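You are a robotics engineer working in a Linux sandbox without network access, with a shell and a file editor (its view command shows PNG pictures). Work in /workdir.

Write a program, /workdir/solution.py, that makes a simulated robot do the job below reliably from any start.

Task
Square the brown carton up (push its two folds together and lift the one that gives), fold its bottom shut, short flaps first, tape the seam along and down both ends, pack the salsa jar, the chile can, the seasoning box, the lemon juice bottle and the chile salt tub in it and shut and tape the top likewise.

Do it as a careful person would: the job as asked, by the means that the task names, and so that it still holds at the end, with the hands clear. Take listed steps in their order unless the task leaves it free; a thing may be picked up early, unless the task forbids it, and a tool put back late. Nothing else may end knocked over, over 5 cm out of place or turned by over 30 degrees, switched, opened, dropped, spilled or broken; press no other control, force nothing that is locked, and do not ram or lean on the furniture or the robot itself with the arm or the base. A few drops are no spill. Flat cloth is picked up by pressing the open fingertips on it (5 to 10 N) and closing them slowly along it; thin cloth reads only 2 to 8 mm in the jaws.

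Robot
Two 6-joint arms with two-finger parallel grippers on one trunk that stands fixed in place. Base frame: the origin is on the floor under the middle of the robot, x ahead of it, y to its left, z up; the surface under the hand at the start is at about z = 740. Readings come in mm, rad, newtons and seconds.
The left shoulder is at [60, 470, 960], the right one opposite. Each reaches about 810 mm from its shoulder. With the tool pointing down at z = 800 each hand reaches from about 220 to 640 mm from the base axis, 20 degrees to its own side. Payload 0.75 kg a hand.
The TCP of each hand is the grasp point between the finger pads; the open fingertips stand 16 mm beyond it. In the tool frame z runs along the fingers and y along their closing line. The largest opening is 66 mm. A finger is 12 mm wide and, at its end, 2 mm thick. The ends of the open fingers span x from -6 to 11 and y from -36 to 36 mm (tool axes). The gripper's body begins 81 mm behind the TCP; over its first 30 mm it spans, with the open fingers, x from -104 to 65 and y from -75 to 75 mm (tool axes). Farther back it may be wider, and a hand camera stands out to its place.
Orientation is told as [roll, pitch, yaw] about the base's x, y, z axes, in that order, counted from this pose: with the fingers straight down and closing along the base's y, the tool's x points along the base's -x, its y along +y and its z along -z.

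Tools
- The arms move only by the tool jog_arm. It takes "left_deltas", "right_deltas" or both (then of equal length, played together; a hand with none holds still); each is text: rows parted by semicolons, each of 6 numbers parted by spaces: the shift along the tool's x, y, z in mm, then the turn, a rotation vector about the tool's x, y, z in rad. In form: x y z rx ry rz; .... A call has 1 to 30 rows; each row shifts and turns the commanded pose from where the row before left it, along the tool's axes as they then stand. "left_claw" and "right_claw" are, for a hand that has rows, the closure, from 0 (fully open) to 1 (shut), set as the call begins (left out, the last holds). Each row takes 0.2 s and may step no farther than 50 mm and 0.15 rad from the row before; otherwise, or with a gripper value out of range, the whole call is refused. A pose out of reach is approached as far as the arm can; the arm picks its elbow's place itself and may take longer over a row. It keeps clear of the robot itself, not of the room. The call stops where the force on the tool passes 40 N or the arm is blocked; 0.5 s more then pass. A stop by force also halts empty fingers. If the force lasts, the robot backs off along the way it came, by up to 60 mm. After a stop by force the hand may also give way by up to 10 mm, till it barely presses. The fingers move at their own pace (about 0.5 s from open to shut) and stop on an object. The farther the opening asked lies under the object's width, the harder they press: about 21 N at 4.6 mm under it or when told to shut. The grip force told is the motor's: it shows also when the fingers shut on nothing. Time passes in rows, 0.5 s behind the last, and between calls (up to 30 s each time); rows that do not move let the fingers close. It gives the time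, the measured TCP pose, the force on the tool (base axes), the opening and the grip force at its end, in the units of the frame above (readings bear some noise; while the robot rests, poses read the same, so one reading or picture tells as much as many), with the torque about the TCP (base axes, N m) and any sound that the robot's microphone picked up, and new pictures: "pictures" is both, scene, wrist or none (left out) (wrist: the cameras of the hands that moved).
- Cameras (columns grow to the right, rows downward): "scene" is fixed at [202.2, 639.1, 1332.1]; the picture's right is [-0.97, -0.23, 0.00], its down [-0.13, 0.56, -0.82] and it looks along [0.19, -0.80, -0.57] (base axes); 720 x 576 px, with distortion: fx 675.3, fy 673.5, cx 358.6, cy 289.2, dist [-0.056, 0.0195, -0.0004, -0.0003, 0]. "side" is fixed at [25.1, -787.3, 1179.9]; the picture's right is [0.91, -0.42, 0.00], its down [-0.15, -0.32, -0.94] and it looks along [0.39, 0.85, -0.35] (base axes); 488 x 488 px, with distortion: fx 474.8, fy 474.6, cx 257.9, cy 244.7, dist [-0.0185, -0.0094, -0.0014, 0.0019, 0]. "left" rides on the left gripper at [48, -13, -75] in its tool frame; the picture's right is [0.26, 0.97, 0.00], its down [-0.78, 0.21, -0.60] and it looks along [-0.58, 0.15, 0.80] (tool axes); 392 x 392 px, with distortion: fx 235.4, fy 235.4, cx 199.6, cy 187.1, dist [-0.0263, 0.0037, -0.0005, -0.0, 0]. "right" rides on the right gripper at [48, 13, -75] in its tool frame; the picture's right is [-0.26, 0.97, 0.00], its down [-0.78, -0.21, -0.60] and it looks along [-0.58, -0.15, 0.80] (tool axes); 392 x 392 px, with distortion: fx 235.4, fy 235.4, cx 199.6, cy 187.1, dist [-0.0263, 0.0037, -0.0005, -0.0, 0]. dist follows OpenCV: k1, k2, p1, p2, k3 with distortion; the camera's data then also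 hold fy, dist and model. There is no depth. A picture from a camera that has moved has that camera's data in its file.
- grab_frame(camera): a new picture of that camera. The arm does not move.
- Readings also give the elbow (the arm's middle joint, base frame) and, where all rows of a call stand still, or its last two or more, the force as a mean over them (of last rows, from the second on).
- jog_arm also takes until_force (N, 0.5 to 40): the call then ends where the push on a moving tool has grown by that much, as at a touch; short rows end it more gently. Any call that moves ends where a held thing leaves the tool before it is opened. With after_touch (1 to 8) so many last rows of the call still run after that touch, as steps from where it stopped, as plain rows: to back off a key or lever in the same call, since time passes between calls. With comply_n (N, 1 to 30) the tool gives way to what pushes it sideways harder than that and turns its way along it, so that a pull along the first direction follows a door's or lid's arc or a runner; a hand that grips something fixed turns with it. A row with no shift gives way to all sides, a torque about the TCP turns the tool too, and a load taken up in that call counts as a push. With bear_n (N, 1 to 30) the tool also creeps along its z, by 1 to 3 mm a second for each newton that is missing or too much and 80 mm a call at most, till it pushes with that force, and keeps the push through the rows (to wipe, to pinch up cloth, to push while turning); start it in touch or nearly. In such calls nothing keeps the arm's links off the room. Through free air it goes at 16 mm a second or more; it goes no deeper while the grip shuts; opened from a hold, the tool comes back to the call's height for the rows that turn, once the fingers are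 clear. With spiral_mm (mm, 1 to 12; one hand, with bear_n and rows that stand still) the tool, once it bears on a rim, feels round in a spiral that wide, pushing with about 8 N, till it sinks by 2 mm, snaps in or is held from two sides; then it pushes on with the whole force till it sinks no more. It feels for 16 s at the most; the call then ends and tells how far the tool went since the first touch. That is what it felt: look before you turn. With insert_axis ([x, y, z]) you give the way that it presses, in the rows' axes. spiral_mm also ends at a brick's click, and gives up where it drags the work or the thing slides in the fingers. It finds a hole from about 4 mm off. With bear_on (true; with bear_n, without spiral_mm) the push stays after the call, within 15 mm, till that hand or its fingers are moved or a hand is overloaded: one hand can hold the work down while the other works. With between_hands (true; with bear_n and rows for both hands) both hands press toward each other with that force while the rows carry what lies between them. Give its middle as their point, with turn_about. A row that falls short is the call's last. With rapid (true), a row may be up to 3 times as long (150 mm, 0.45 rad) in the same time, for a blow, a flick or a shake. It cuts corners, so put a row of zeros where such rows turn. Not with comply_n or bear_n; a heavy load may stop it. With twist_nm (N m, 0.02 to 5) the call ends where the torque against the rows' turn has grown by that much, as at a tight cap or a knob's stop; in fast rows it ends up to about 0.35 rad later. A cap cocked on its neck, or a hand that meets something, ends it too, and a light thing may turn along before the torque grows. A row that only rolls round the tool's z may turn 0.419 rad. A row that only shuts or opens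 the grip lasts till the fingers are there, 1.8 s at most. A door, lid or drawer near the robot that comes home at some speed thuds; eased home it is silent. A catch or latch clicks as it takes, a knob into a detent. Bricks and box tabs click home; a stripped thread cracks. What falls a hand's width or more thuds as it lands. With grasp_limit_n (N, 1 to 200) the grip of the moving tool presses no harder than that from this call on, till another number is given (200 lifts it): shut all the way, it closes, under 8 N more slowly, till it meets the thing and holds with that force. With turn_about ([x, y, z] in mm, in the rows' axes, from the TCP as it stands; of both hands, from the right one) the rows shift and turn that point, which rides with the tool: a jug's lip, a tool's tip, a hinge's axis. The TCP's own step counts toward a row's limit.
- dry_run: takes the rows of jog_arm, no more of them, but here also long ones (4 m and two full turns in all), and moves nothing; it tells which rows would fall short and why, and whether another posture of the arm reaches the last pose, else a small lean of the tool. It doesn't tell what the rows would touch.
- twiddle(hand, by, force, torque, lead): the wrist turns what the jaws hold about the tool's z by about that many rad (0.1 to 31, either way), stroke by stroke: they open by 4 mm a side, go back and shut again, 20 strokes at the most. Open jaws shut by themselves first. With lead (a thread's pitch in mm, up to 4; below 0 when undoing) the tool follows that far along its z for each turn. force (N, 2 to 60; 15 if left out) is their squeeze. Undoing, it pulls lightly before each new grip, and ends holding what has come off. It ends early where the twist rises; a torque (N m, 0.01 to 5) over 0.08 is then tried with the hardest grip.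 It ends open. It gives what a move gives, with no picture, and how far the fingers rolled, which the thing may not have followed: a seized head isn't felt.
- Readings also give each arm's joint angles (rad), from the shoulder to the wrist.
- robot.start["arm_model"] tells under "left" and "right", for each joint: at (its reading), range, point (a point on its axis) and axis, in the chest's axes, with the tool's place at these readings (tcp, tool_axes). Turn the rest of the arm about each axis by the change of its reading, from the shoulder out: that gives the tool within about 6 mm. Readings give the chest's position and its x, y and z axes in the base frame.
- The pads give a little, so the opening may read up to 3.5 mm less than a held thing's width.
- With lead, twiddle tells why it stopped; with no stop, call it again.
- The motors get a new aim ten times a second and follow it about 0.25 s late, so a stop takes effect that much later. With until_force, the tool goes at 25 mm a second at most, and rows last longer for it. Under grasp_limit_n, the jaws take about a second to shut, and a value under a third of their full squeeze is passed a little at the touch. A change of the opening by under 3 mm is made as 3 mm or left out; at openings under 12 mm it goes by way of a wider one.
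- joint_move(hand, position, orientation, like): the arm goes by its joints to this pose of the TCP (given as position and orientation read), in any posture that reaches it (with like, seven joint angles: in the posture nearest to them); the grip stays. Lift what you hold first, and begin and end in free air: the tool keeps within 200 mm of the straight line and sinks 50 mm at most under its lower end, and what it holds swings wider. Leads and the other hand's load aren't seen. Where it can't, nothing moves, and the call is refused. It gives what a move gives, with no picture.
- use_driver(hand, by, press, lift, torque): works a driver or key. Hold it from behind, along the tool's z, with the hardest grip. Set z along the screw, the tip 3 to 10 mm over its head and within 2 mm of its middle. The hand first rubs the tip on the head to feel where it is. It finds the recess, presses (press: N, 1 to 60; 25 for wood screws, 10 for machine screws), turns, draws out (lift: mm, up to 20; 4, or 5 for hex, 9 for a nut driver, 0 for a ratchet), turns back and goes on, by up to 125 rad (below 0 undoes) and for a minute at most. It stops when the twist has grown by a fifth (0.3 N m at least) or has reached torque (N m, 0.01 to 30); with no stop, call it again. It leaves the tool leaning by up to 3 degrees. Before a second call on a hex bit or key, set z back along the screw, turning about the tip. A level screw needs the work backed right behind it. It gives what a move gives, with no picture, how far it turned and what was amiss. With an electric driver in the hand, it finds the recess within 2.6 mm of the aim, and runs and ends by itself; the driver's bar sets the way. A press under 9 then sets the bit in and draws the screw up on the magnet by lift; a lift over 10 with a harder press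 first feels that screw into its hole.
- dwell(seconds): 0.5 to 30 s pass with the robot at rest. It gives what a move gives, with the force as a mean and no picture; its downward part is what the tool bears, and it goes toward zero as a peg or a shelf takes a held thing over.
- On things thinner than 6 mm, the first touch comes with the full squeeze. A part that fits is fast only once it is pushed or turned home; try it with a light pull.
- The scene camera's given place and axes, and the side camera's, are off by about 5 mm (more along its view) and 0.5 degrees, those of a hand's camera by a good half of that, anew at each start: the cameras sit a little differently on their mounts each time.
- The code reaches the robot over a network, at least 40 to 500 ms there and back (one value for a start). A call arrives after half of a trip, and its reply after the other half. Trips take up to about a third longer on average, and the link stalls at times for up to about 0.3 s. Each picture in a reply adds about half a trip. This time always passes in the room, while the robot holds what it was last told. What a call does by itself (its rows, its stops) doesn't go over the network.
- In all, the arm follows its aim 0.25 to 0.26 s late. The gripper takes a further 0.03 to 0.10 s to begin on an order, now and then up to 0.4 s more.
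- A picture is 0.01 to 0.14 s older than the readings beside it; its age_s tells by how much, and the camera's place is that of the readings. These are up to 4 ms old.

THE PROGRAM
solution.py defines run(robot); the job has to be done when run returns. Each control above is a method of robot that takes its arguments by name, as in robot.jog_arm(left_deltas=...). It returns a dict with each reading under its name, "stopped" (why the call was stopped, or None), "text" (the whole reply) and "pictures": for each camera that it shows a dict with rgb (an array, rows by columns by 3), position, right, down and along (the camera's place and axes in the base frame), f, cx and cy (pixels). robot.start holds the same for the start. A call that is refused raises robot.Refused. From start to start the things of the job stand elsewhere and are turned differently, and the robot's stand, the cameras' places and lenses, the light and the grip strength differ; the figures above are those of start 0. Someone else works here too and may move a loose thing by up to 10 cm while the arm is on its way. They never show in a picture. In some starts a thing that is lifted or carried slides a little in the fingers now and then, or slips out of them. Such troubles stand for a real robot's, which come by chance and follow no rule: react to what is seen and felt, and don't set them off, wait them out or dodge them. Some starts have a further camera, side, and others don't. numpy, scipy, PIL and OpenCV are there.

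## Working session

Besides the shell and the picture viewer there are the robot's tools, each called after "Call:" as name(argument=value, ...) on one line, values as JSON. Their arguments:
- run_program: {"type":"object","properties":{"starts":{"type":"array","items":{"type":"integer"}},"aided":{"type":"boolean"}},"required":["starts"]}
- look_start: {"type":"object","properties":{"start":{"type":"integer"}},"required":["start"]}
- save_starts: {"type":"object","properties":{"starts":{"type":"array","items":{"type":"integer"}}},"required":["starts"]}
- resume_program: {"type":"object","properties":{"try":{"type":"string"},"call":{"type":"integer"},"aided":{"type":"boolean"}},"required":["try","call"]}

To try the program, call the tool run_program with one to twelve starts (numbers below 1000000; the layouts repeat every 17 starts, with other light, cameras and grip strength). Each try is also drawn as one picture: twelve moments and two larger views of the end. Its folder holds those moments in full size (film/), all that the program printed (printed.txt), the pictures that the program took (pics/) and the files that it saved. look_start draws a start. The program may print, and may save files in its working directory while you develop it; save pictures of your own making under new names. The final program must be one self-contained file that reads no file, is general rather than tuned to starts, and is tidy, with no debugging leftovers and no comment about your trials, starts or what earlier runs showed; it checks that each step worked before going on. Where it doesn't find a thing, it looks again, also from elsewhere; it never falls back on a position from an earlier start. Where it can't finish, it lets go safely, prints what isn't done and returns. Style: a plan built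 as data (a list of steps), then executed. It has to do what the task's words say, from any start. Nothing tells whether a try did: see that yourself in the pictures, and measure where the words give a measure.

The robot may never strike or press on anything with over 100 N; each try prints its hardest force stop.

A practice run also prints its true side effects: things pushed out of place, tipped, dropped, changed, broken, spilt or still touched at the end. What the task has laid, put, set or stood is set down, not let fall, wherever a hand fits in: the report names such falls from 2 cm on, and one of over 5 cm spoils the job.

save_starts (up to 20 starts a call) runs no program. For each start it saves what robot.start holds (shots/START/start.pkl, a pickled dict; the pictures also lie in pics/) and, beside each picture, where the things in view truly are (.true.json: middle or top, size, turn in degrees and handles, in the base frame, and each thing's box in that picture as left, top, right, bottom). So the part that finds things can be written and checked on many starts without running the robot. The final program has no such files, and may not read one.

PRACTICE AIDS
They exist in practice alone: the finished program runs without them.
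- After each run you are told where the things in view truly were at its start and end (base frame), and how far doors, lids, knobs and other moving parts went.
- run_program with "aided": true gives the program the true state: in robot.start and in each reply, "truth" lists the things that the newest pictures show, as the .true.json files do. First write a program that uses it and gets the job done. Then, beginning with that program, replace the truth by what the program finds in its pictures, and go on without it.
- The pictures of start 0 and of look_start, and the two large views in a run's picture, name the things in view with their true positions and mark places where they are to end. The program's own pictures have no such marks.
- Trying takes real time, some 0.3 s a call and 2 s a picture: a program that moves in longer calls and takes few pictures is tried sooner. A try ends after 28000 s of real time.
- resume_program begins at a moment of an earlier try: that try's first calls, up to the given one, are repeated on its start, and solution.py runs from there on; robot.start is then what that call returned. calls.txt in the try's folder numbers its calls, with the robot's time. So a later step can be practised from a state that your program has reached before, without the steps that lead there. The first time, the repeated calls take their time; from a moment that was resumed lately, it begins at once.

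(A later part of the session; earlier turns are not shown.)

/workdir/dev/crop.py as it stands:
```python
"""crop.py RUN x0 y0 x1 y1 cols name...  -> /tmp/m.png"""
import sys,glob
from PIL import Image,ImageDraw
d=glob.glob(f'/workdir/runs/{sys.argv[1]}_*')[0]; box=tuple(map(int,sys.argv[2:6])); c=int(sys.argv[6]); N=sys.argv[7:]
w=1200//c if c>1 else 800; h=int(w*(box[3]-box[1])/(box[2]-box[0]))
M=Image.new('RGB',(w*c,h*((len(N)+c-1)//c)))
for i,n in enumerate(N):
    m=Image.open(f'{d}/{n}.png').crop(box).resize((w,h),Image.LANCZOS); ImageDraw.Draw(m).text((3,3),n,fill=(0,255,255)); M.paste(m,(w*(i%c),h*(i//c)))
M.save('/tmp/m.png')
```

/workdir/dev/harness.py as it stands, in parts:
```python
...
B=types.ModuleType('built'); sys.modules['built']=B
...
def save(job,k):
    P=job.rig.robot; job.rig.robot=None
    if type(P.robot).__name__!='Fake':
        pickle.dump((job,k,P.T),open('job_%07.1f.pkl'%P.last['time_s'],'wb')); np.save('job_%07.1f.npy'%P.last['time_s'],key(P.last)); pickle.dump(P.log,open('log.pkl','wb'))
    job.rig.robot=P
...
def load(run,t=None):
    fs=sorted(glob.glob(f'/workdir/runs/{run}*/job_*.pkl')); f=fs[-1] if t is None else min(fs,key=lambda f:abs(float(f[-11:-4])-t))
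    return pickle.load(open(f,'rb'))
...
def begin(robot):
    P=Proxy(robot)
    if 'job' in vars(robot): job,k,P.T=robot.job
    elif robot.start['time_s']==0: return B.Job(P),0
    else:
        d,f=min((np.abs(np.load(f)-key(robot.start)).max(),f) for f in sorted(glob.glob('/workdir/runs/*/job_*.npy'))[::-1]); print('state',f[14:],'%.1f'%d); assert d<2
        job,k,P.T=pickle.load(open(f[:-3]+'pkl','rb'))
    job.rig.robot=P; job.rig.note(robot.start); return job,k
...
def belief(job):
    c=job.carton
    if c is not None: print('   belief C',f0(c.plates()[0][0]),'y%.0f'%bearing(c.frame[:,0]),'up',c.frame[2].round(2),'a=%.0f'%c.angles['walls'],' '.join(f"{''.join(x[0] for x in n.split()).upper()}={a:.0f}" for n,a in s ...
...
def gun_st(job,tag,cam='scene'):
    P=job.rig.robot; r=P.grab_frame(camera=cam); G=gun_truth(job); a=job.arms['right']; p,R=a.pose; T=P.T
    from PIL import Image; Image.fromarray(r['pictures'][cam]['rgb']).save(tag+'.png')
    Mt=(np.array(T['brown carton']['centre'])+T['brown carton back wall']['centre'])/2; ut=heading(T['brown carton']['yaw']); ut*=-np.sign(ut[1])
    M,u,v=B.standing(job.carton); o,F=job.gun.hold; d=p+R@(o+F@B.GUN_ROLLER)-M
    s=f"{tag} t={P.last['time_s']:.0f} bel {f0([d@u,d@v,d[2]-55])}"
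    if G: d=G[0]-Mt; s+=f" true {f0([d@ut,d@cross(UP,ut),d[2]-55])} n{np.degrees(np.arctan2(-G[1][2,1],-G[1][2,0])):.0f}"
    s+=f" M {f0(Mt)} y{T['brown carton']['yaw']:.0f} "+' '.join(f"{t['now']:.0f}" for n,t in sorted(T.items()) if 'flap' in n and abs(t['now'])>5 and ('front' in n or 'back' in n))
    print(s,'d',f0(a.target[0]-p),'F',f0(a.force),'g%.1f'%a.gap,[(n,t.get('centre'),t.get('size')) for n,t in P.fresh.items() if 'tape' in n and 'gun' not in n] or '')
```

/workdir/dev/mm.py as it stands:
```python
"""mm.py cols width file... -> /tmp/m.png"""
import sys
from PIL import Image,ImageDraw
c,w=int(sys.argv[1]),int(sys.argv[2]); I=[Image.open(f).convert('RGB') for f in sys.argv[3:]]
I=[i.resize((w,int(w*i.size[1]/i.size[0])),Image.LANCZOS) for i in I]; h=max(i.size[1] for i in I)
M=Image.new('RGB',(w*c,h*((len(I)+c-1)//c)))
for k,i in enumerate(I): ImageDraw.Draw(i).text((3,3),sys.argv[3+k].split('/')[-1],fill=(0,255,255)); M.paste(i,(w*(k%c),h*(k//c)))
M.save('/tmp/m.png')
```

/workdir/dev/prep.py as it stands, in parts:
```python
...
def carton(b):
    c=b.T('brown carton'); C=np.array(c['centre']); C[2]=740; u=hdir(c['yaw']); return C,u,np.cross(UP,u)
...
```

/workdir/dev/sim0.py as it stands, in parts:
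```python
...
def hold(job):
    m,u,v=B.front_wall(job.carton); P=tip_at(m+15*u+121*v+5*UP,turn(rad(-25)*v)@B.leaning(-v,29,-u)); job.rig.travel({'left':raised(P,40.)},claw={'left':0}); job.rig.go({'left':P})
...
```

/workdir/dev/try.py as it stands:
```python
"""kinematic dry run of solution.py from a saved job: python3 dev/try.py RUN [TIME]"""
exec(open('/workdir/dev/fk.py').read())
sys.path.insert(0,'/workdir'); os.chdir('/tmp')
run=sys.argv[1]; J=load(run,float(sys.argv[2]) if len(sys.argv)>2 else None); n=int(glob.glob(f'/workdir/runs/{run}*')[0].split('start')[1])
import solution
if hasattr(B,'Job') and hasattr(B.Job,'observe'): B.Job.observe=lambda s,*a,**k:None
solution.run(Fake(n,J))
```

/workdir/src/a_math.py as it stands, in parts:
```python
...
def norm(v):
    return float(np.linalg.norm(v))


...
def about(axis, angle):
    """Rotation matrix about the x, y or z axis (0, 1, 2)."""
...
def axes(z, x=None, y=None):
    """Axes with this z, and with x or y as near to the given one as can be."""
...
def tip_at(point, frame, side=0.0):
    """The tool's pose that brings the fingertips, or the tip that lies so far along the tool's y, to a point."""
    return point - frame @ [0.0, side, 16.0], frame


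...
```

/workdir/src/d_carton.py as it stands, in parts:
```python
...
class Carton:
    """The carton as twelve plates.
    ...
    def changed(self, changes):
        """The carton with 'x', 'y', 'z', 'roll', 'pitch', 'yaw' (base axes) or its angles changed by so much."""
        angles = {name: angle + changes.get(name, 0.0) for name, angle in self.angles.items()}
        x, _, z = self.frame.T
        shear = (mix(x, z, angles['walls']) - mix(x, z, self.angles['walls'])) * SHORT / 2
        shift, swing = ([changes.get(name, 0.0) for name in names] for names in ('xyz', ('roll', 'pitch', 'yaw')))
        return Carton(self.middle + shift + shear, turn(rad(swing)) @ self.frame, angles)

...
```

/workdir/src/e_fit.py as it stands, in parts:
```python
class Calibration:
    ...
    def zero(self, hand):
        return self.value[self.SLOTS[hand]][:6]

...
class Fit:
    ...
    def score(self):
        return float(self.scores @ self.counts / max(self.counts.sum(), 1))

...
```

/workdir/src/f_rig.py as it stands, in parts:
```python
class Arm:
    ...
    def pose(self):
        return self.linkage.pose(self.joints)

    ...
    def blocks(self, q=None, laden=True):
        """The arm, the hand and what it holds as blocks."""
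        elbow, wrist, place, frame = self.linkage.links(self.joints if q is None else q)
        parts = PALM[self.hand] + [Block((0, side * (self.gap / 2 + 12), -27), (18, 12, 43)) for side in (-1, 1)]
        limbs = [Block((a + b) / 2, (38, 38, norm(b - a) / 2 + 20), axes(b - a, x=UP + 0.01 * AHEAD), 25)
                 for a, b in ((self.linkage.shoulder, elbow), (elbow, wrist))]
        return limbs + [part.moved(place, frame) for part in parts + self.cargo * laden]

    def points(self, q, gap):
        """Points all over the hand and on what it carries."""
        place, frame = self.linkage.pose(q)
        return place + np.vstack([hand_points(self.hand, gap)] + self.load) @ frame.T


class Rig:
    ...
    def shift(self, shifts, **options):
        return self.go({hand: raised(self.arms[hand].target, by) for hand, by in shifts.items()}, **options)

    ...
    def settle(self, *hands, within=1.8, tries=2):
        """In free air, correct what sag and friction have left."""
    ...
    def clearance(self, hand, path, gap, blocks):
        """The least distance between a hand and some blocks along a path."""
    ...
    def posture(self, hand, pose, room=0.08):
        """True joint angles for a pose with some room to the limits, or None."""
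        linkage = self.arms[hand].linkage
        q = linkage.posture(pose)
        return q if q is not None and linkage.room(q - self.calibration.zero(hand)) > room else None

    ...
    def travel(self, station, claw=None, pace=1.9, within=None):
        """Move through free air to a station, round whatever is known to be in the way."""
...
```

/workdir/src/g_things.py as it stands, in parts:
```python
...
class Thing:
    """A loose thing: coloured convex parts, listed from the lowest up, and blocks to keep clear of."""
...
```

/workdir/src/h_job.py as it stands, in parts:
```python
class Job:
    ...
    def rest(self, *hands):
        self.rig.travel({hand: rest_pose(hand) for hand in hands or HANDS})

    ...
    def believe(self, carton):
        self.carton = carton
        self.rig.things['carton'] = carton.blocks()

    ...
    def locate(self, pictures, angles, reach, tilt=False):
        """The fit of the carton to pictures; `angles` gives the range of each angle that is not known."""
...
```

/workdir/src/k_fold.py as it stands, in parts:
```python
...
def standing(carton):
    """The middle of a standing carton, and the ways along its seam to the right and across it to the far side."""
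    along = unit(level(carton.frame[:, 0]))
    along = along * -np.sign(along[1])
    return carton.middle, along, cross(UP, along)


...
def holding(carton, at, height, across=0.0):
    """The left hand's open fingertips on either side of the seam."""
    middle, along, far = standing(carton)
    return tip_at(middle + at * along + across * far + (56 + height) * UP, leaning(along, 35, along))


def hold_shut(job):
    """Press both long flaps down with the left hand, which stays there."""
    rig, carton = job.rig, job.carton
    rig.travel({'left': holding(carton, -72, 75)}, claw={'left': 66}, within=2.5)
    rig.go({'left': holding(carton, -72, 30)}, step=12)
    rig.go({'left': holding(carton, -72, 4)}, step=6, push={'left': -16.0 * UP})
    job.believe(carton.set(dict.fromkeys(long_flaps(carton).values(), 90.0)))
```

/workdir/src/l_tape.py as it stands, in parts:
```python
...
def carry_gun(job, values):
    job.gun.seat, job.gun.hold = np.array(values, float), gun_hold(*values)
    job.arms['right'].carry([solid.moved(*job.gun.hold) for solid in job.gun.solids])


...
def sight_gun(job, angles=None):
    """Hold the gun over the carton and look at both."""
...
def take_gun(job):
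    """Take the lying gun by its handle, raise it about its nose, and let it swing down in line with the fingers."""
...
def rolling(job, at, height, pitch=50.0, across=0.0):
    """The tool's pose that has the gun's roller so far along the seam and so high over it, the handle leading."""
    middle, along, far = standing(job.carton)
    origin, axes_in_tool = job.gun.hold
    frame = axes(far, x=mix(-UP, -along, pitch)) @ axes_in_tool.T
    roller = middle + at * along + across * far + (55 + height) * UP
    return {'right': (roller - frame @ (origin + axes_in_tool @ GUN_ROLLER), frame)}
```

```bash
cd /workdir && cat >> src/l_tape.py <<'E'


def bracing(carton, height):
    """The left hand's shut fingertips on the far flap, out of the gun's way."""
    middle, along, far = standing(carton)
    return tip_at(middle - 25 * along + 54 * far + (57 + height) * UP, axes(-UP + 0.75 * along - 0.72 * far, x=-far))
E
cat > /tmp/r.py <<'E'
exec(open('/workdir/dev/fk.py').read())
job,k,T=load('081',354); rig=job.rig; B.carry_gun(job,B.GUN_SEAT+[0,3,0,0,0,0]); c0=job.carton
print(c0.middle, B.standing(c0)[1])
def room(h,p):
    a=rig.arms[h]; q=a.linkage.posture(p); return '  -- ' if q is None else '%5.2f'%a.linkage.room(q-rig.calibration.zero(h))
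for z in (864,797):
  for x,y in ((298,-45),(298,-80),(280,-60),(320,-70),(320,-110),(298,0)):
    job.carton=Carton([x,y,z],c0.frame,c0.angles)
    print(x,y,z,'R',*[room('right',B.rolling(job,*p)['right']) for p in((-140,-35,10),(-140,-35,20),(-120,-35,20),(-120,14,20),(-120,14,30),(-90,5,35),(0,5,50),(120,5,50),(112,-55,50),(112,-55,25),(170,-30,25),(95,85,50))],'L',room('left',B.bracing(job.carton,0)),room('left',B.bracing(job.carton,40)),room('left',B.holding(job.carton,-72,0)))
job.carton=c0
ql=rig.arms['left'].linkage.posture(B.bracing(c0,0)); rig.arms['left'].gap=0
for p in((-140,-35,20),(-120,-35,20),(-120,14,20),(-90,5,35),(-40,5,50),(0,5,50),(60,5,50)):
    q=rig.arms['right'].linkage.posture(B.rolling(job,*p)['right'])
    if q is not None: print(p,'%.0f'%rig.clearance('right',[q],20,rig.arms['left'].blocks(ql)),'%.0f'%rig.clearance('left',[ql],0,rig.arms['right'].blocks(q)))
E
timeout 100 python3 /tmp/r.py
```

```text
[298.2 -46.7 863.5] [-0. -1.  0.]
298 -45 864 R   --   0.40  0.60   --   0.92  1.02  1.00  0.73  0.78  1.00  0.82  0.67 L  0.40  0.42  0.67
298 -80 864 R   --   0.70  0.82  0.49  1.01  1.04  0.97  0.60  0.76  0.94  0.74  0.54 L  0.25  0.23  0.68
280 -60 864 R   --   0.63  0.77  0.40  1.02  1.01  0.94  0.65  0.73  0.98  0.78  0.60 L  0.41  0.43  0.64
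320 -70 864 R   --   0.53  0.68  0.20  0.96  1.06  1.03  0.67  0.81  0.95  0.77  0.60 L  0.17   --   0.72
320 -110 864 R   --   0.80  0.87  0.61  0.99  1.10  0.94  0.55  0.70  0.88  0.68  0.47 L   --    --   0.75
298 0 864 R   --    --    --    --   0.68  1.02  0.88  0.90  0.78  1.06  0.90  0.84 L  0.52  0.56  0.67
298 -45 797 R   --   0.79  0.87  0.71  0.98  0.82  0.81  0.76  0.62  1.00  1.01  0.80 L  0.32  0.37  0.52
298 -80 797 R  0.31  0.92  0.98  0.91  0.97  0.85  0.78  0.75  0.64  0.97  0.93  0.67 L  0.19  0.24  0.53
280 -60 797 R   --   0.88  0.95  0.86  0.95  0.81  0.75  0.72  0.58  0.95  0.97  0.72 L  0.33  0.38  0.49
320 -70 797 R   --   0.84  0.91  0.78  1.00  0.87  0.85  0.80  0.70  1.04  0.96  0.72 L  0.14  0.17  0.57
320 -110 797 R  0.53  0.97  1.03  0.94  1.00  0.91  0.83  0.69  0.74  1.00  0.87  0.59 L   --    --   0.60
298 0 797 R   --   0.43  0.64  0.24  0.96  0.81  0.76  0.75  0.62  0.93  1.07  0.97 L  0.43  0.49  0.52
(-140, -35, 20) 11 22
(-120, -35, 20) 10 10
(-90, 5, 35) 11 10
(-40, 5, 50) 11 22
(0, 5, 50) 11 22
(60, 5, 50) 34 56
```

```bash
cd /workdir && sed -i 's/return tip_at(middle - 25 \* along + 54 \* far/return tip_at(middle - 25 * along + 57 * far/' src/l_tape.py && python3 - <<'E'
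s=open('dev/harness.py').read()
s=s.replace("    print(s,'d',","    job.gerr=(G[0]-Mt)-(p+R@(o+F@B.GUN_ROLLER)-M) if G else np.zeros(3)\n    print(s,'d',")
open('dev/harness.py','w').write(s)
E
cat > solution.py <<'E'
import sys; sys.path.insert(0,'/workdir/dev')
from harness import *
def run(robot):
    job,k=begin(robot); rig=job.rig; fake=type(robot).__name__=='Fake'
    if fake:
        B.Thing.find=lambda *a,**k:True; B.measure_gun=lambda j,p:9999; globals()['gun_st']=lambda *a:0; job.gerr=np.zeros(3)
        c=B.Rig.claw; B.Rig.claw=lambda s,o,**k:(c(s,o,**k),setattr(s.arms['right'],'gap',20))
    job.rest('left'); B.take_gun(job)
    m=B.measure_gun; B.measure_gun=lambda j,p:(print('score',m(j,p),j.gun.seat),9999)[1]
    job.pictures=B.sight_gun(job); gun_st(job,'over')
    if not fake:
        f=job.locate(job.pictures,{},24); print('fit',f.score(),f.counts); job.believe(f.carton); belief(job); gun_st(job,'over')
    save(job,12); job.pictures=[]
    if norm(job.gerr)>7: print('truth fix',job.gerr); job.gun.hold=(job.gun.hold[0]+job.gerr@job.arms['right'].pose[1],job.gun.hold[1])
    B.hold_shut(job)
    R=lambda *p:B.rolling(job,*p)
    def right_end(tag):
        for u in (60,100,120): rig.go(R(u,4),step=7); gun_st(job,f'{tag}u{u}')
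        for u,z in((121,-11),(113,-22),(112,-36),(112,-55)): rig.go(R(u,z),step=4); gun_st(job,f'{tag}z{-z}')
        for n in(40,32,24): rig.go(R(112,-55,n),step=5,swing=0.05); gun_st(job,f'{tag}n{n}')
        rig.go(R(150,-45,28),R(160,60,40),step=12); gun_st(job,tag+'out')
    rig.go(R(0,45),step=20); rig.settle('right'); gun_st(job,'a'); save(job,12)
    rig.go(R(0,18),step=10); rig.go(R(0,4),step=4); gun_st(job,'down')
    right_end('a'); save(job,12)
    rig.shift({'left':60.},step=10); gun_st(job,'free'); gun_st(job,'side','side')
    rig.travel({'left':B.bracing(job.carton,40)},claw={'left':0},within=2.5); rig.go({'left':B.bracing(job.carton,0)},step=8,push={'left':-18.*UP}); gun_st(job,'braced'); save(job,12)
    rig.go(R(60,70,40),R(-130,50,40),R(-150,10,30),R(-150,-38,20),step=25); rig.settle('right'); gun_st(job,'b'); save(job,12)
    for p in((-113,-38,20),(-113,-20,20),(-113,-3,24),(-110,4,28),(-95,4,33),(-50,4,50),(0,4,50)): rig.go(R(*p),step=5,swing=.05); gun_st(job,'b%d_%d'%p[:2])
    right_end('b'); rig.shift({'left':60.},step=10); gun_st(job,'free2'); gun_st(job,'side2','side'); save(job,12)
E
timeout 200 python3 dev/try.py 081 354
```

```text
score 9999 [ 3.  3. 15.  0.  0.  0.]Traceback (most recent call last):
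  File "/workdir/dev/try.py", line 7, in <module>
    solution.run(Fake(n,J))
    ~~~~~~~~~~~~^^^^^^^^^^^
  File "/workdir/solution.py", line 27, in run
    rig.go(R(60,70,40),R(-130,50,40),R(-150,10,30),R(-150,-38,20),step=25); rig.settle('right'); gun_st(job,'b'); save(job,12)
    ~~~~~~^^^^^^^^^^^^^^^^^^^^^^^^^^^^^^^^^^^^^^^^^^^^^^^^^^^^^^^^^^^^^^^^
  File "/workdir/src/f_rig.py", line 174, in go
    require(all(paths.values()), 'a pose is out of reach')
    ~~~~~~~^^^^^^^^^^^^^^^^^^^^^^^^^^^^^^^^^^^^^^^^^^^^^^^
  File "/workdir/src/a_math.py", line 118, in require
    raise Trouble(trouble)
built.Trouble: a pose is out of reach
```

```bash
cd /workdir && sed -i 's/R(60,70,40),R(-130,50,40),R(-150,10,30),R(-150,-38,20)/R(60,60,50),R(-110,40,50),R(-138,18,42),R(-138,-15,30),R(-134,-38,22)/; s/(-113,-38,20),(-113,-20,20),(-113,-3,24)/(-113,-38,21),(-113,-20,22),(-113,-3,26)/; s/(-110,4,28)/(-110,4,30)/' solution.py && timeout 200 python3 dev/try.py 081 354
```

```text
score 9999 [ 3.  3. 15.  0.  0.  0.]
```

Call:
resume_program(try="081_start7", call=209, aided=true)

```text
start 7: the program ran to its end; ended at 511 s after 97 calls; force stops 0; side effects: kit gun is still touched; kit salsa is still touched; kit chiles is still touched; kit mix is still touched; kit juice is still touched; picture: runs/084_start7/film.png
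truly, at the start (base frame, mm): brown carton middle [315.0, 75.0, 742.0], turned -90.0 degrees; salsa jar middle [417.0, 287.0, 778.0], turned 28.0 degrees; brown carton inside top [268.0, 75.0, 813.0], turned -90.0 degrees; chile can middle [499.0, 32.0, 770.0], turned 83.0 degrees; seasoning box middle [526.0, 219.0, 779.0], turned 67.0 degrees; lemon juice bottle middle [474.0, -83.0, 782.0], turned -48.0 degrees; chile salt tub middle [490.0, -160.0, 781.0], turned -90.0 degrees; brown carton back wall middle [315.0, -65.0, 751.0], turned to 178.0 degrees (shut 90.0, open 0.0); brown carton back top flap middle [404.0, -65.0, 751.0], turned to 0.0 degrees (shut 90.0, open 0.0); brown carton back bottom flap middle [226.0, -65.0, 751.0], turned to 0.0 degrees (shut 90.0, open 0.0); red tape gun middle [356.0, -283.0, 769.0], turned 5.0 degrees; brown carton front top flap middle [404.0, 75.0, 742.0], turned to 0.0 degrees (shut 90.0, open 0.0); brown carton left wall middle [315.0, 110.0, 748.0], turned to 2.0 degrees (shut 90.0, open 0.0); brown carton left top flap middle [400.0, 110.0, 748.0], turned to 0.0 degrees (shut 90.0, open 0.0); brown carton front bottom flap middle [226.0, 75.0, 742.0], turned to 0.0 degrees (shut 90.0, open 0.0); brown carton left bottom flap middle [230.0, 110.0, 748.0], turned to 0.0 degrees (shut 90.0, open 0.0)
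truly, at the end (base frame, mm): brown carton middle [236.0, -38.0, 864.0], turned -91.0 degrees; salsa jar middle [111.0, 298.0, 871.0], turned -92.0 degrees; brown carton inside top [308.0, -39.0, 911.0], turned -91.0 degrees; chile can middle [26.0, -190.0, 863.0], turned 22.0 degrees; seasoning box middle [111.0, 191.0, 872.0], turned 97.0 degrees; lemon juice bottle middle [114.0, -189.0, 875.0], turned 102.0 degrees; chile salt tub middle [490.0, -160.0, 781.0], turned -90.0 degrees; brown carton back bottom flap middle [344.0, -46.0, 917.0], turned to 90.4 degrees (shut 90.0, open 0.0); brown carton left bottom flap middle [307.0, 29.0, 911.0], turned to 92.8 degrees (shut 90.0, open 0.0); brown carton back wall middle [379.0, -46.0, 864.0], turned to 92.6 degrees (shut 90.0, open 0.0); brown carton front bottom flap middle [272.0, -38.0, 917.0], turned to 90.3 degrees (shut 90.0, open 0.0); brown carton right bottom flap middle [308.0, -113.0, 911.0], turned to 92.9 degrees (shut 90.0, open 0.0); red tape gun middle [306.0, -264.0, 1104.0], turned 87.0 degrees; brown carton left wall middle [310.0, 65.0, 864.0], turned to 87.4 degrees (shut 90.0, open 0.0); brown carton right wall middle [306.0, -149.0, 864.0], turned to 87.4 degrees (shut 90.0, open 0.0); brown carton back top flap middle [379.0, -46.0, 775.0], turned to 0.8 degrees (shut 90.0, open 0.0)
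truly, parts that move: brown carton back wall turns from 90 (shut) to 0 (open) degrees: 178 at the start, 92.6 to 178 on the way, 92.6 at the end; brown carton back top flap turns from 90 (shut) to 0 (open) degrees: 0 at the start, 0 to 2.7 on the way, 0.8 at the end; brown carton back bottom flap turns from 90 (shut) to 0 (open) degrees: 0 at the start, 0 to 90.4 on the way, 90.4 at the end; brown carton front top flap turns from 90 (shut) to 0 (open) degrees: 0 at the start, -0.5 to 0 on the way, -0.5 at the end; brown carton left wall turns from 90 (shut) to 0 (open) degrees: 2 at the start, 2 to 87.4 on the way, 87.4 at the end; brown carton left top flap turns from 90 (shut) to 0 (open) degrees: 0 at the start, 0 to 0.4 on the way, 0.4 at the end; brown carton front bottom flap turns from 90 (shut) to 0 (open) degrees: 0 at the start, 0 to 90.4 on the way, 90.3 at the end; brown carton left bottom flap turns from 90 (shut) to 0 (open) degrees: 0 at the start, 0 to 92.8 on the way, 92.8 at the end
,2,61 true 184,3,44 n-34 M 308,-44,864 y-91 90 90 d -1,1,-1 F -6,2,-11 g22.7 
free t=437 bel 161,2,61 true 185,7,45 n-34 M 307,-42,864 y-91 90 90 d -1,1,-1 F -6,2,-10 g22.7 
side t=437 bel 161,2,61 true 185,7,45 n-34 M 307,-42,864 y-91 90 90 d -1,1,-1 F -6,2,-10 g22.7 
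braced t=444 bel 161,3,62 true 183,4,47 n-34 M 310,-42,864 y-91 90 90 d -2,1,-2 F -5,2,-8 g22.7 
   448.8 heard: snap
b t=450 bel -134,-1,-37 true -125,2,-42 n-21 M 310,-42,864 y-91 90 90 d 1,-1,-1 F 1,2,-4 g21.8 
b-113_-38 t=453 bel -118,-8,-50 true -130,1,-51 n-24 M 310,-42,864 y-91 90 90 d 4,-7,12 F 14,27,7 g21.8 
b-113_-20 t=455 bel -116,-4,-30 true -123,4,-31 n-24 M 310,-42,864 y-91 90 90 d 2,-4,9 F -5,-7,-12 g21.7 
b-113_-3 t=458 bel -113,-4,-18 true -121,4,-17 n-28 M 310,-42,864 y-91 90 90 d 1,-4,14 F 14,22,9 g21.7 
b-110_4 t=460 bel -113,-6,-7 true -122,3,-7 n-32 M 310,-42,864 y-91 90 90 d 2,-5,11 F 12,20,6 g21.7 
   463.1 heard: rip
b-95_4 t=463 bel -100,-8,-1 true -117,3,5 n-38 M 310,-42,864 y-91 90 90 d 4,-4,6 F 10,18,4 g22.1 
   469.6 heard: rip
b-50_4 t=470 bel -46,1,1 true -60,12,11 n-54 M 310,-42,864 y-91 90 90 d 1,3,2 F 8,7,1 g22.1 
b0_4 t=473 bel 1,1,2 true -12,11,11 n-54 M 310,-42,864 y-91 90 90 d 1,1,2 F 9,5,1 g22.0 
   476.7 heard: snap
bu60 t=477 bel 60,0,3 true 47,12,13 n-54 M 310,-42,864 y-91 90 90 d 2,1,2 F 9,4,2 g22.0 
   479.6 heard: rip
bu100 t=480 bel 99,-1,4 true 85,9,13 n-54 M 310,-42,864 y-91 90 90 d 4,-1,1 F 7,2,2 g21.8 
bu120 t=482 bel 120,-1,3 true 109,9,10 n-54 M 310,-42,864 y-91 90 90 d 4,0,0 F -7,1,-4 g22.0 
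bz11 t=484 bel 127,-0,-19 true 134,10,-31 n-46 M 310,-42,864 y-91 90 90 d 3,3,5 F 0,-2,1 g22.0 
bz22 t=487 bel 120,-0,-31 true 126,9,-43 n-47 M 310,-42,864 y-91 90 90 d 3,3,6 F 0,-1,0 g22.0 
bz36 t=489 bel 120,1,-45 true 126,10,-56 n-47 M 310,-42,864 y-91 90 90 d 3,5,6 F -1,-1,1 g22.0 
bz55 t=492 bel 117,1,-64 true 123,8,-76 n-47 M 310,-42,864 y-91 90 90 d 2,3,6 F -1,-2,-0 g22.0 
bn40 t=496 bel 119,8,-58 true 127,17,-69 n-37 M 310,-42,864 y-91 90 90 d -3,4,2 F -6,-4,-6 g22.0 
bn32 t=499 bel 123,11,-56 true 138,14,-68 n-28 M 310,-42,864 y-91 90 90 d -3,10,0 F -6,-8,-5 g22.3 
bn24 t=502 bel 127,15,-53 true 151,15,-63 n-18 M 310,-42,864 y-91 90 90 d -7,13,-3 F -6,-12,-1 g22.8 
bout t=506 bel 165,3,55 true 186,4,38 n-34 M 310,-42,864 y-91 90 90 d 1,1,3 F -7,2,-11 g22.7 
free2 t=510 bel 165,3,57 true 185,5,39 n-34 M 308,-42,864 y-91 90 90 d 1,2,2 F -6,2,-9 g22.7 
side2 t=510 bel 165,3,57 true 186,5,39 n-34 M 308,-42,864 y-91 90 90 d 1,2,2 F -6,2,-9 g22.7
```

```bash
cd /workdir && head -32 runs/084_start7/printed.txt; python3 dev/crop.py 084 150 20 450 350 5 down au120 az55 an24 aout free b b-113_-38 b-110_4 b-95_4 b-50_4 bu60 bu120 bn24 free2
```

```text
state 081_start7/job_00354.0.npy 0.0
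score 1712.8194382580539 [-0.2  0.7 18.7  0.8  3.1 -0.6]
over t=385 bel 93,15,81 true 89,14,79 n-52 M 308,-44,864 y-91 48 48 d -2,5,5 F 7,-1,1 g21.7 
fit 0.6149675131933209 [263. 259.]
   belief C 227,-46,864 y-92 up [ 0. -1.  0.] a=89 BB=48 FB=47 LB=91 RB=92
over t=385 bel 91,14,81 true 89,14,79 n-52 M 308,-44,864 y-91 48 48 d -2,5,5 F 7,-1,1 g21.7 
a t=397 bel 1,-0,44 true 1,1,42 n-50 M 308,-44,864 y-91 90 90 d 1,0,0 F -7,-5,-10 g21.7 
   401.2 heard: rip
down t=401 bel -5,-0,11 true -7,-2,12 n-52 M 308,-44,864 y-91 90 90 d 0,-1,-4 F 1,-0,5 g21.7 
   404.9 heard: rip
au60 t=405 bel 56,-2,11 true 53,-2,12 n-52 M 308,-44,864 y-91 90 90 d 2,-1,-3 F 5,2,1 g21.7 
   407.7 heard: rip
au100 t=408 bel 94,-1,11 true 90,-1,11 n-52 M 308,-44,864 y-91 90 90 d 1,-2,-3 F 9,2,2 g21.7 
   410.0 heard: rip
au120 t=410 bel 121,0,4 true 120,1,0 n-50 M 308,-44,864 y-91 90 90 d -0,1,0 F -6,1,-8 g21.8 
az11 t=412 bel 122,1,-12 true 121,2,-16 n-50 M 308,-44,864 y-91 90 90 d -1,1,1 F -0,-0,1 g21.7 
az22 t=415 bel 118,3,-24 true 122,5,-31 n-48 M 308,-44,864 y-91 90 90 d -2,3,1 F 0,-2,1 g21.8 
az36 t=417 bel 118,3,-40 true 121,5,-47 n-48 M 308,-44,864 y-91 90 90 d -2,4,2 F 0,-3,1 g21.8 
az55 t=420 bel 116,3,-59 true 122,4,-66 n-48 M 308,-44,864 y-91 90 90 d -2,3,2 F -1,-3,1 g21.8 
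an40 t=423 bel 115,7,-54 true 123,7,-61 n-38 M 308,-44,864 y-91 90 90 d -3,4,-1 F -7,-5,-8 g22.0 
an32 t=427 bel 118,7,-54 true 137,15,-64 n-28 M 308,-44,864 y-91 90 90 d -5,6,-1 F -7,-7,-7 g22.5 
an24 t=430 bel 122,11,-51 true 146,11,-59 n-19 M 308,-44,864 y-91 90 90 d -6,10,-4 F -5,-12,-1 g22.8 
aout t=434 bel 161,2,61 true 184,3,44 n-34 M 308,-44,864 y-91 90 90 d -1,1,-1 F -6,2,-11 g22.7 
free t=437 bel 161,2,61 true 185,7,45 n-34 M 307,-42,864 y-91 90 90 d -1,1,-1 F -6,2,-10 g22.7 
side t=437 bel 161,2,61 true 185,7,45 n-34 M 307,-42,864 y-91 90 90 d -1,1,-1 F -6,2,-10 g22.7 
braced t=444 bel 161,3,62 true 183,4,47 n-34 M 310,-42,864 y-91 90 90 d -2,1,-2 F -5,2,-8 g22.7 
   448.8 heard: snap
b t=450 bel -134,-1,-37 true -125,2,-42 n-21 M 310,-42,864 y-91 90 90 d 1,-1,-1 F 1,2,-4 g21.8 
b-113_-38 t=453 bel -118,-8,-50 true -130,1,-51 n-24 M 310,-42,864 y-91 90 90 d 4,-7,12 F 14,27,7 g21.8 
b-113_-20 t=455 bel -116,-4,-30 true -123,4,-31 n-24 M 310,-42,864 y-91 90 90 d 2,-4,9 F -5,-7,-12 g21.7 
b-113_-3 t=458 bel -113,-4,-18 true -121,4,-17 n-28 M 310,-42,864 y-91 90 90 d 1,-4,14 F 14,22,9 g21.7 
b-110_4 t=460 bel -113,-6,-7 true -122,3,-7 n-32 M 310,-42,864 y-91 90 90 d 2,-5,11 F 12,20,6 g21.7 
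```

View /tmp/m.png

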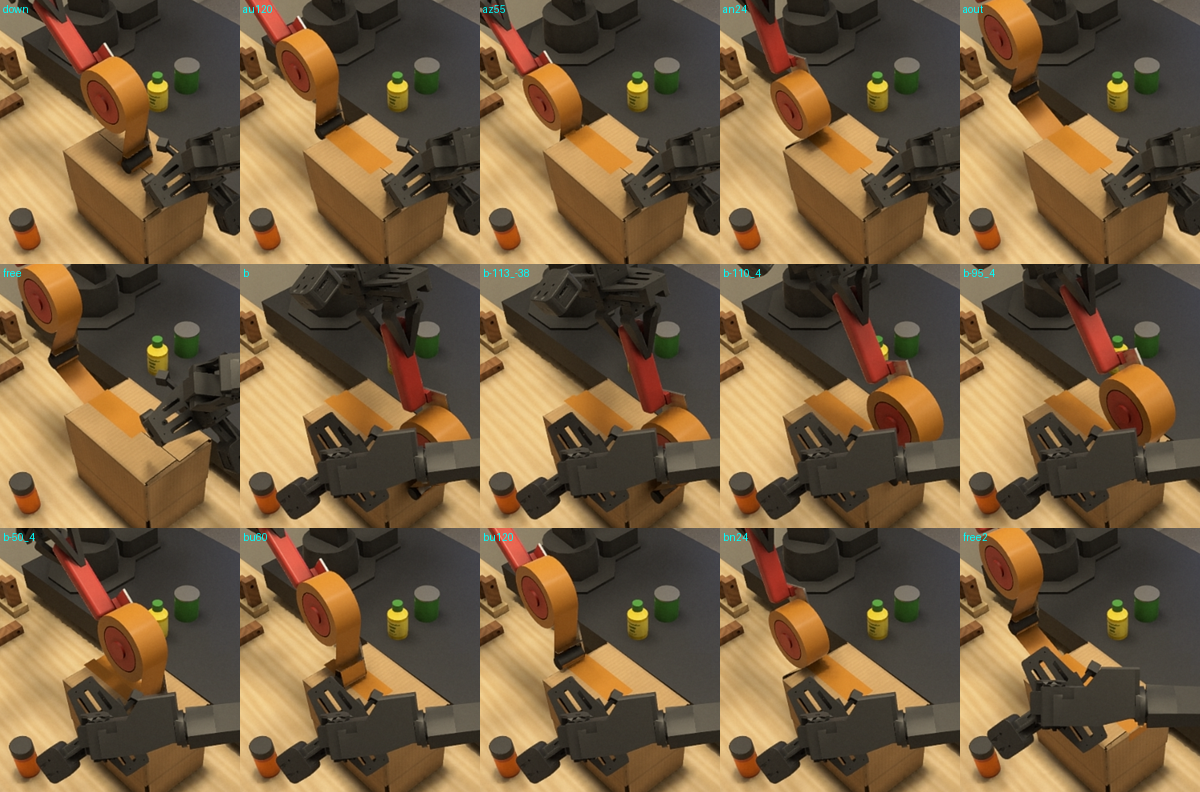

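```bash
cd /workdir
python3 - <<'E'
from PIL import Image
R='runs/084_start7/'
L=[('side',(120,120,400,400)),('side2',(120,120,400,400)),('b-50_4',(220,90,420,290)),('bu60',(210,80,410,280)),('aout',(180,50,380,250)),('free2',(180,70,440,330))]
o=Image.new('RGB',(1500,1000))
for k,(n,b) in enumerate(L): o.paste(Image.open(R+n+'.png').crop(b).resize((500,500),Image.LANCZOS),(500*(k%3),500*(k//3)))
o.save('/tmp/m.png')
E
```

```text
(no output)
```

View /tmp/m.png

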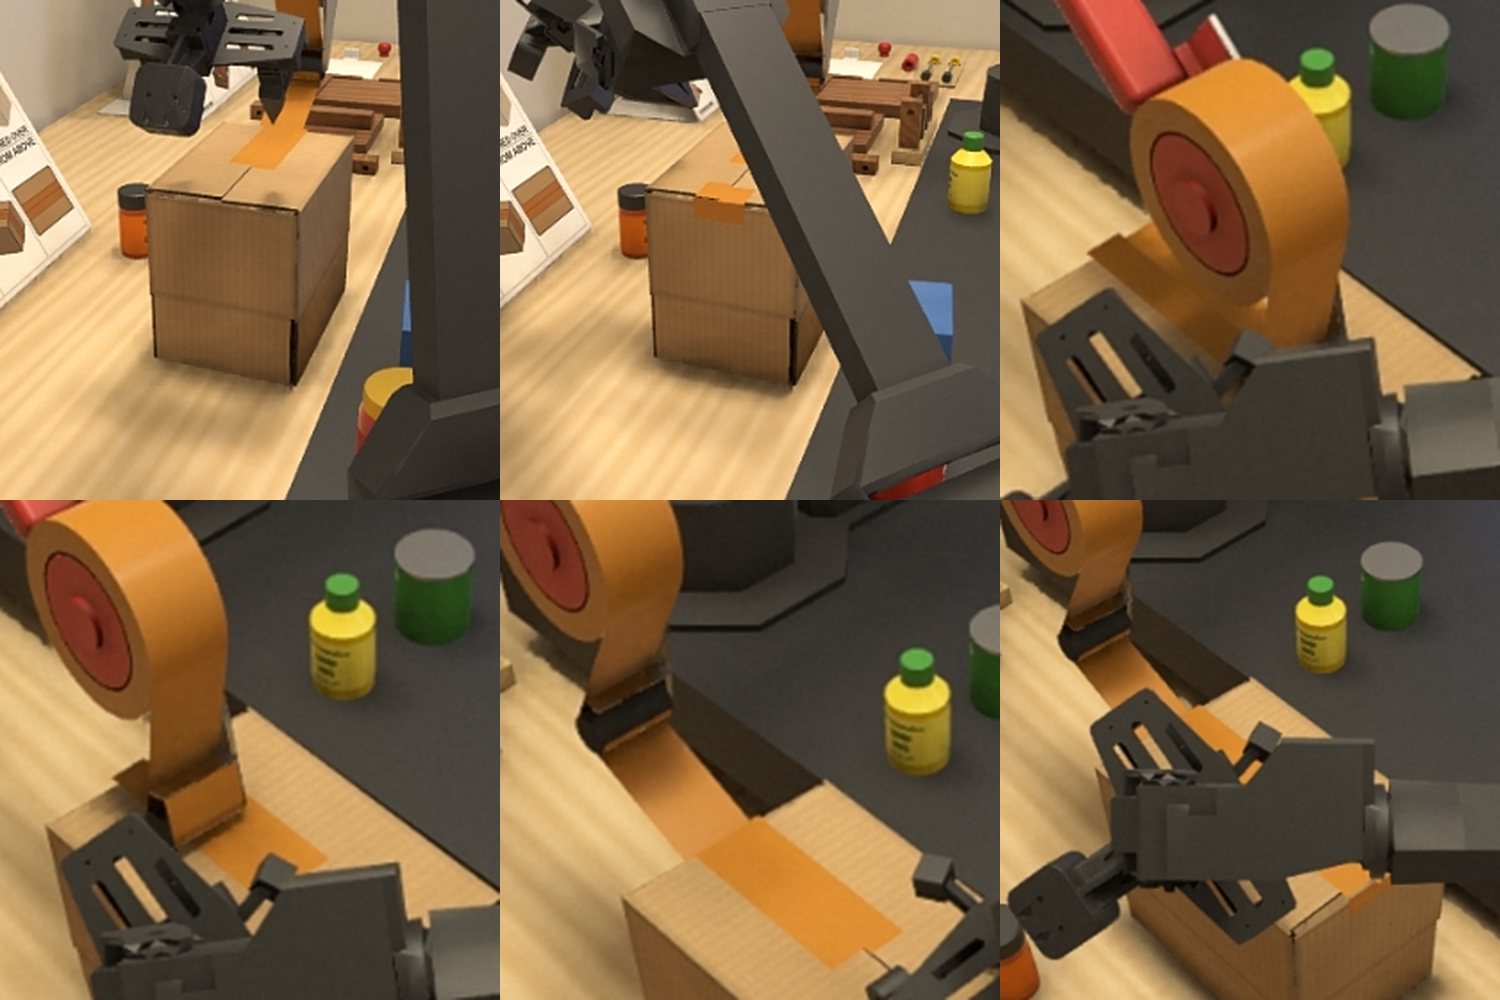

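```bash
cd /workdir
cat > solution.py <<'E'
import sys; sys.path.insert(0,'/workdir/dev')
from harness import *
def run(robot):
    job,k=begin(robot); rig=job.rig; fake=type(robot).__name__=='Fake'
    if fake: B.measure_gun=lambda j,p:9999; globals()['gun_st']=lambda *a:0
    m=B.measure_gun; B.measure_gun=lambda j,p:(print('score',m(j,p),j.gun.seat),9999)[1]
    R=lambda *p:B.rolling(job,*p)
    def go(tag,*P,**k):
        for p in P: rig.go(R(*p),**{'step':5,'swing':.05,**k}); gun_st(job,tag+'%d_%d_%d'%p)
    rig.go(R(0,20,38),step=10)
    go('a',(0,2,38),(60,2,38),(100,2,55),(119,2,68),(120,-3,70),(108,-5,70),(108,-22,70),(108,-42,70),(110,-42,45),(110,-40,36),(110,-38,28))
    rig.go(R(150,-35,30),R(160,60,40),step=12); gun_st(job,'out'); save(job,12)
    seat=job.gun.seat; along=B.standing(job.carton)[1]
    rig.shift({'left':55*along},step=6,push={'left':-16.*UP}); rig.shift({'left':60.},step=10); gun_st(job,'free')
    job.believe(job.carton.changed({'y':-45}))
    P=B.sight_gun(job)
    if not fake: f=job.locate(P,{},24); print('fit',f.score(),f.counts); job.believe(f.carton); belief(job); gun_st(job,'over')
    s=job.gun.seat.copy(); s[1]=seat[1]; B.carry_gun(job,s)
    rig.travel({'left':B.bracing(job.carton,40)},claw={'left':0},within=2.5); rig.go({'left':B.bracing(job.carton,0)},step=8,push={'left':-18.*UP})
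    rig.go(R(-110,40,50),R(-138,18,42),R(-138,-12,28),R(-134,-25,15),step=25); rig.settle('right'); gun_st(job,'b'); save(job,12)
    go('b',(-122,-25,15),(-114,-25,15),(-106,-25,15),(-106,-12,17),(-106,0,22),(-103,2,30),(-90,2,35),(-50,2,38),(0,2,38))
    gun_st(job,'side2','side'); save(job,12)
E
timeout 200 python3 dev/try.py 084 396; grep " 39[0-9]\.[0-9] s" runs/084_start7/calls.txt; ls runs/084_start7/*.pkl
```

```text
score 9999 [-0.2  0.7 18.7  0.8  3.1 -0.6]
228 390.6 s jog_arm
229 391.7 s jog_arm
230 393.4 s jog_arm
231 395.2 s jog_arm
232 397.1 s jog_arm
233 397.6 s grab_frame
234 399.4 s jog_arm
runs/084_start7/job_00384.8.pkl
runs/084_start7/job_00397.1.pkl
runs/084_start7/job_00434.3.pkl
runs/084_start7/job_00443.5.pkl
runs/084_start7/job_00450.0.pkl
runs/084_start7/job_00509.6.pkl
runs/084_start7/log.pklTraceback (most recent call last):
  File "/workdir/dev/try.py", line 7, in <module>
    solution.run(Fake(n,J))
    ~~~~~~~~~~~~^^^^^^^^^^^
  File "/workdir/solution.py", line 19, in run
    rig.travel({'left':B.bracing(job.carton,40)},claw={'left':0},within=2.5); rig.go({'left':B.bracing(job.carton,0)},step=8,push={'left':-18.*UP})
    ~~~~~~~~~~^^^^^^^^^^^^^^^^^^^^^^^^^^^^^^^^^^^^^^^^^^^^^^^^^^^^^^^^^^^^^^
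  File "/workdir/src/f_rig.py", line 264, in travel
    paths = {hand: self.route(hand, pose, gaps[hand], pace, self.obstacles() + others[hand]) for hand, pose in station.items()}
                   ~~~~~~~~~~^^^^^^^^^^^^^^^^^^^^^^^^^^^^^^^^^^^^^^^^^^^^^^^^^^^^^^^^^^^^^^^
  File "/workdir/src/f_rig.py", line 249, in route
    require(last is not None, 'a pose is out of reach')
    ~~~~~~~^^^^^^^^^^^^^^^^^^^^^^^^^^^^^^^^^^^^^^^^^^^^
  File "/workdir/src/a_math.py", line 118, in require
    raise Trouble(trouble)
built.Trouble: a pose is out of reach
```

```bash
cd /workdir && cat > /tmp/r.py <<'E'
exec(open('/workdir/dev/fk.py').read())
job,k,T=load('084',397); rig=job.rig; c0=job.carton; B.carry_gun(job,job.gun.seat)
def room(h,p):
    a=rig.arms[h]; q=a.linkage.posture(p); return -9 if q is None else a.linkage.room(q-rig.calibration.zero(h))
rig.arms['left'].gap=0; out=[]
for u,a,b,roll in itertools.product((-25,-50,-70),(.75,1.05,1.4),(.65,.85,1.05),(0,-25,25)):
    r=[];cl=99
    for x,y,z in((298,-90,864),(298,-90,797),(285,-55,864),(310,-70,864)):
        job.carton=Carton([x,y,z],c0.frame,c0.angles); m,along,far=B.standing(job.carton)
        f=lambda h:tip_at(m+u*along+57*far+(57+h)*UP,axes(-UP+a*along-b*far,x=-far)@about(2,rad(roll)))
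        r.append(min(room('left',f(0)),room('left',f(30))))
        if y==-90 and z==864 and r[-1]>0:
            ql=rig.arms['left'].linkage.posture(f(0)); low=rig.arms['left'].points(ql,0); low=low[norm and np.linalg.norm(low-f(0)[0],axis=1)>50][:,2].min()-(z+57)
            for p in((-134,-25,15),(-110,-25,15),(-106,2,25),(-80,2,38),(-40,2,38),(0,2,38)):
                q=rig.arms['right'].linkage.posture(B.rolling(job,*p)['right'])
                if q is not None: cl=min(cl,rig.clearance('left',[ql],0,rig.arms['right'].blocks(q)))
    if min(r)>.1: out.append((round(cl),u,a,b,roll,np.round(r,2).tolist(),round(low)))
for o in sorted(out)[::-1][:14]: print(o)
E
timeout 200 python3 /tmp/r.py
```

```text
(25, -50, 1.05, 1.05, -25, [0.26, 0.17, 0.42, 0.28], -33)
(25, -50, 0.75, 0.85, -25, [0.19, 0.15, 0.41, 0.24], -16)
(25, -70, 1.05, 1.05, -25, [0.33, 0.24, 0.47, 0.35], -33)
(25, -70, 0.75, 1.05, 25, [0.13, 0.1, 0.37, 0.19], -10)
(25, -70, 0.75, 1.05, 0, [0.13, 0.1, 0.37, 0.19], -13)
(25, -70, 0.75, 1.05, -25, [0.13, 0.1, 0.37, 0.19], -27)
(25, -70, 0.75, 0.85, -25, [0.3, 0.23, 0.46, 0.32], -16)
(23, -50, 1.05, 1.05, 0, [0.26, 0.17, 0.42, 0.28], -16)
(23, -70, 1.05, 1.05, 0, [0.33, 0.24, 0.47, 0.35], -16)
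(22, -25, 1.4, 1.05, -25, [0.3, 0.2, 0.44, 0.32], -37)
(22, -50, 1.4, 1.05, -25, [0.37, 0.27, 0.5, 0.39], -37)
(22, -70, 1.4, 1.05, -25, [0.42, 0.32, 0.54, 0.44], -37)
(21, -50, 1.05, 1.05, 25, [0.26, 0.17, 0.42, 0.28], -16)
(21, -70, 1.05, 1.05, 25, [0.33, 0.24, 0.47, 0.35], -16)
```

```bash
cd /workdir && sed -i 's/middle - 25 \* along + 57 \* far + (57 + height) \* UP, axes(-UP + 0.75 \* along - 0.72 \* far, x=-far)/middle - 55 * along + 56 * far + (58 + height) * UP, axes(-UP + along - far, x=-far)/' src/l_tape.py && sed -i 's/B.bracing(job.carton,40)/B.bracing(job.carton,28)/' solution.py && timeout 200 python3 dev/try.py 084 396
```

```text
score 9999 [-0.2  0.7 18.7  0.8  3.1 -0.6]Traceback (most recent call last):
  File "/workdir/dev/try.py", line 7, in <module>
    solution.run(Fake(n,J))
    ~~~~~~~~~~~~^^^^^^^^^^^
  File "/workdir/solution.py", line 20, in run
    rig.go(R(-110,40,50),R(-138,18,42),R(-138,-12,28),R(-134,-25,15),step=25); rig.settle('right'); gun_st(job,'b'); save(job,12)
    ~~~~~~^^^^^^^^^^^^^^^^^^^^^^^^^^^^^^^^^^^^^^^^^^^^^^^^^^^^^^^^^^^^^^^^^^^
  File "/workdir/src/f_rig.py", line 174, in go
    require(all(paths.values()), 'a pose is out of reach')
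    ~~~~~~~^^^^^^^^^^^^^^^^^^^^^^^^^^^^^^^^^^^^^^^^^^^^^^^
  File "/workdir/src/a_math.py", line 118, in require
    raise Trouble(trouble)
built.Trouble: a pose is out of reach
```

```bash
cd /workdir && cat > /tmp/r.py <<'E'
exec(open('/workdir/dev/fk.py').read())
job,k,T=load('084',397); rig=job.rig; c0=job.carton; B.carry_gun(job,job.gun.seat)
def room(h,p):
    a=rig.arms[h]; q=a.linkage.posture(p); w=norm(p[0]-199.8*p[1][:,2]-a.linkage.shoulder); return '%4.0f'%w
print(rig.calibration.zero('right').round(3)*1000)
for x,y,z in((298,-46,864),(298,-90,864),(280,-90,864),(280,-110,864),(298,-90,797)):
    job.carton=Carton([x,y,z],c0.frame,c0.angles)
    print(x,y,z,*[room('right',B.rolling(job,*p)['right']) for p in((-134,-25,15),(-130,-25,18),(-122,-25,15),(-106,-25,15),(-106,-12,17),(-106,0,22),(-138,-12,28))])
E
timeout 200 python3 /tmp/r.py
```

```text
[  5.  12. -11. -44.  78.  31.]
298 -46 864  652  630  644  632  627  602  576
298 -90 864  621  600  613  602  598  575  548
280 -90 864  615  592  606  595  591  568  540
280 -110 864  601  579  593  582  578  556  528
298 -90 797  583  560  574  562  557  532  506
```

```bash
cd /workdir && ls runs/084_start7/pics | head -12; python3 dev/mm.py 2 750 $(ls runs/084_start7/pics/*left.png | head -2)
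```

```text
254_right.json
254_right.png
265_left.json
265_left.png
267_left.json
267_left.png
268_scene.json
268_scene.png
269_scene.json
269_scene.png
276_scene.json
276_scene.png
```

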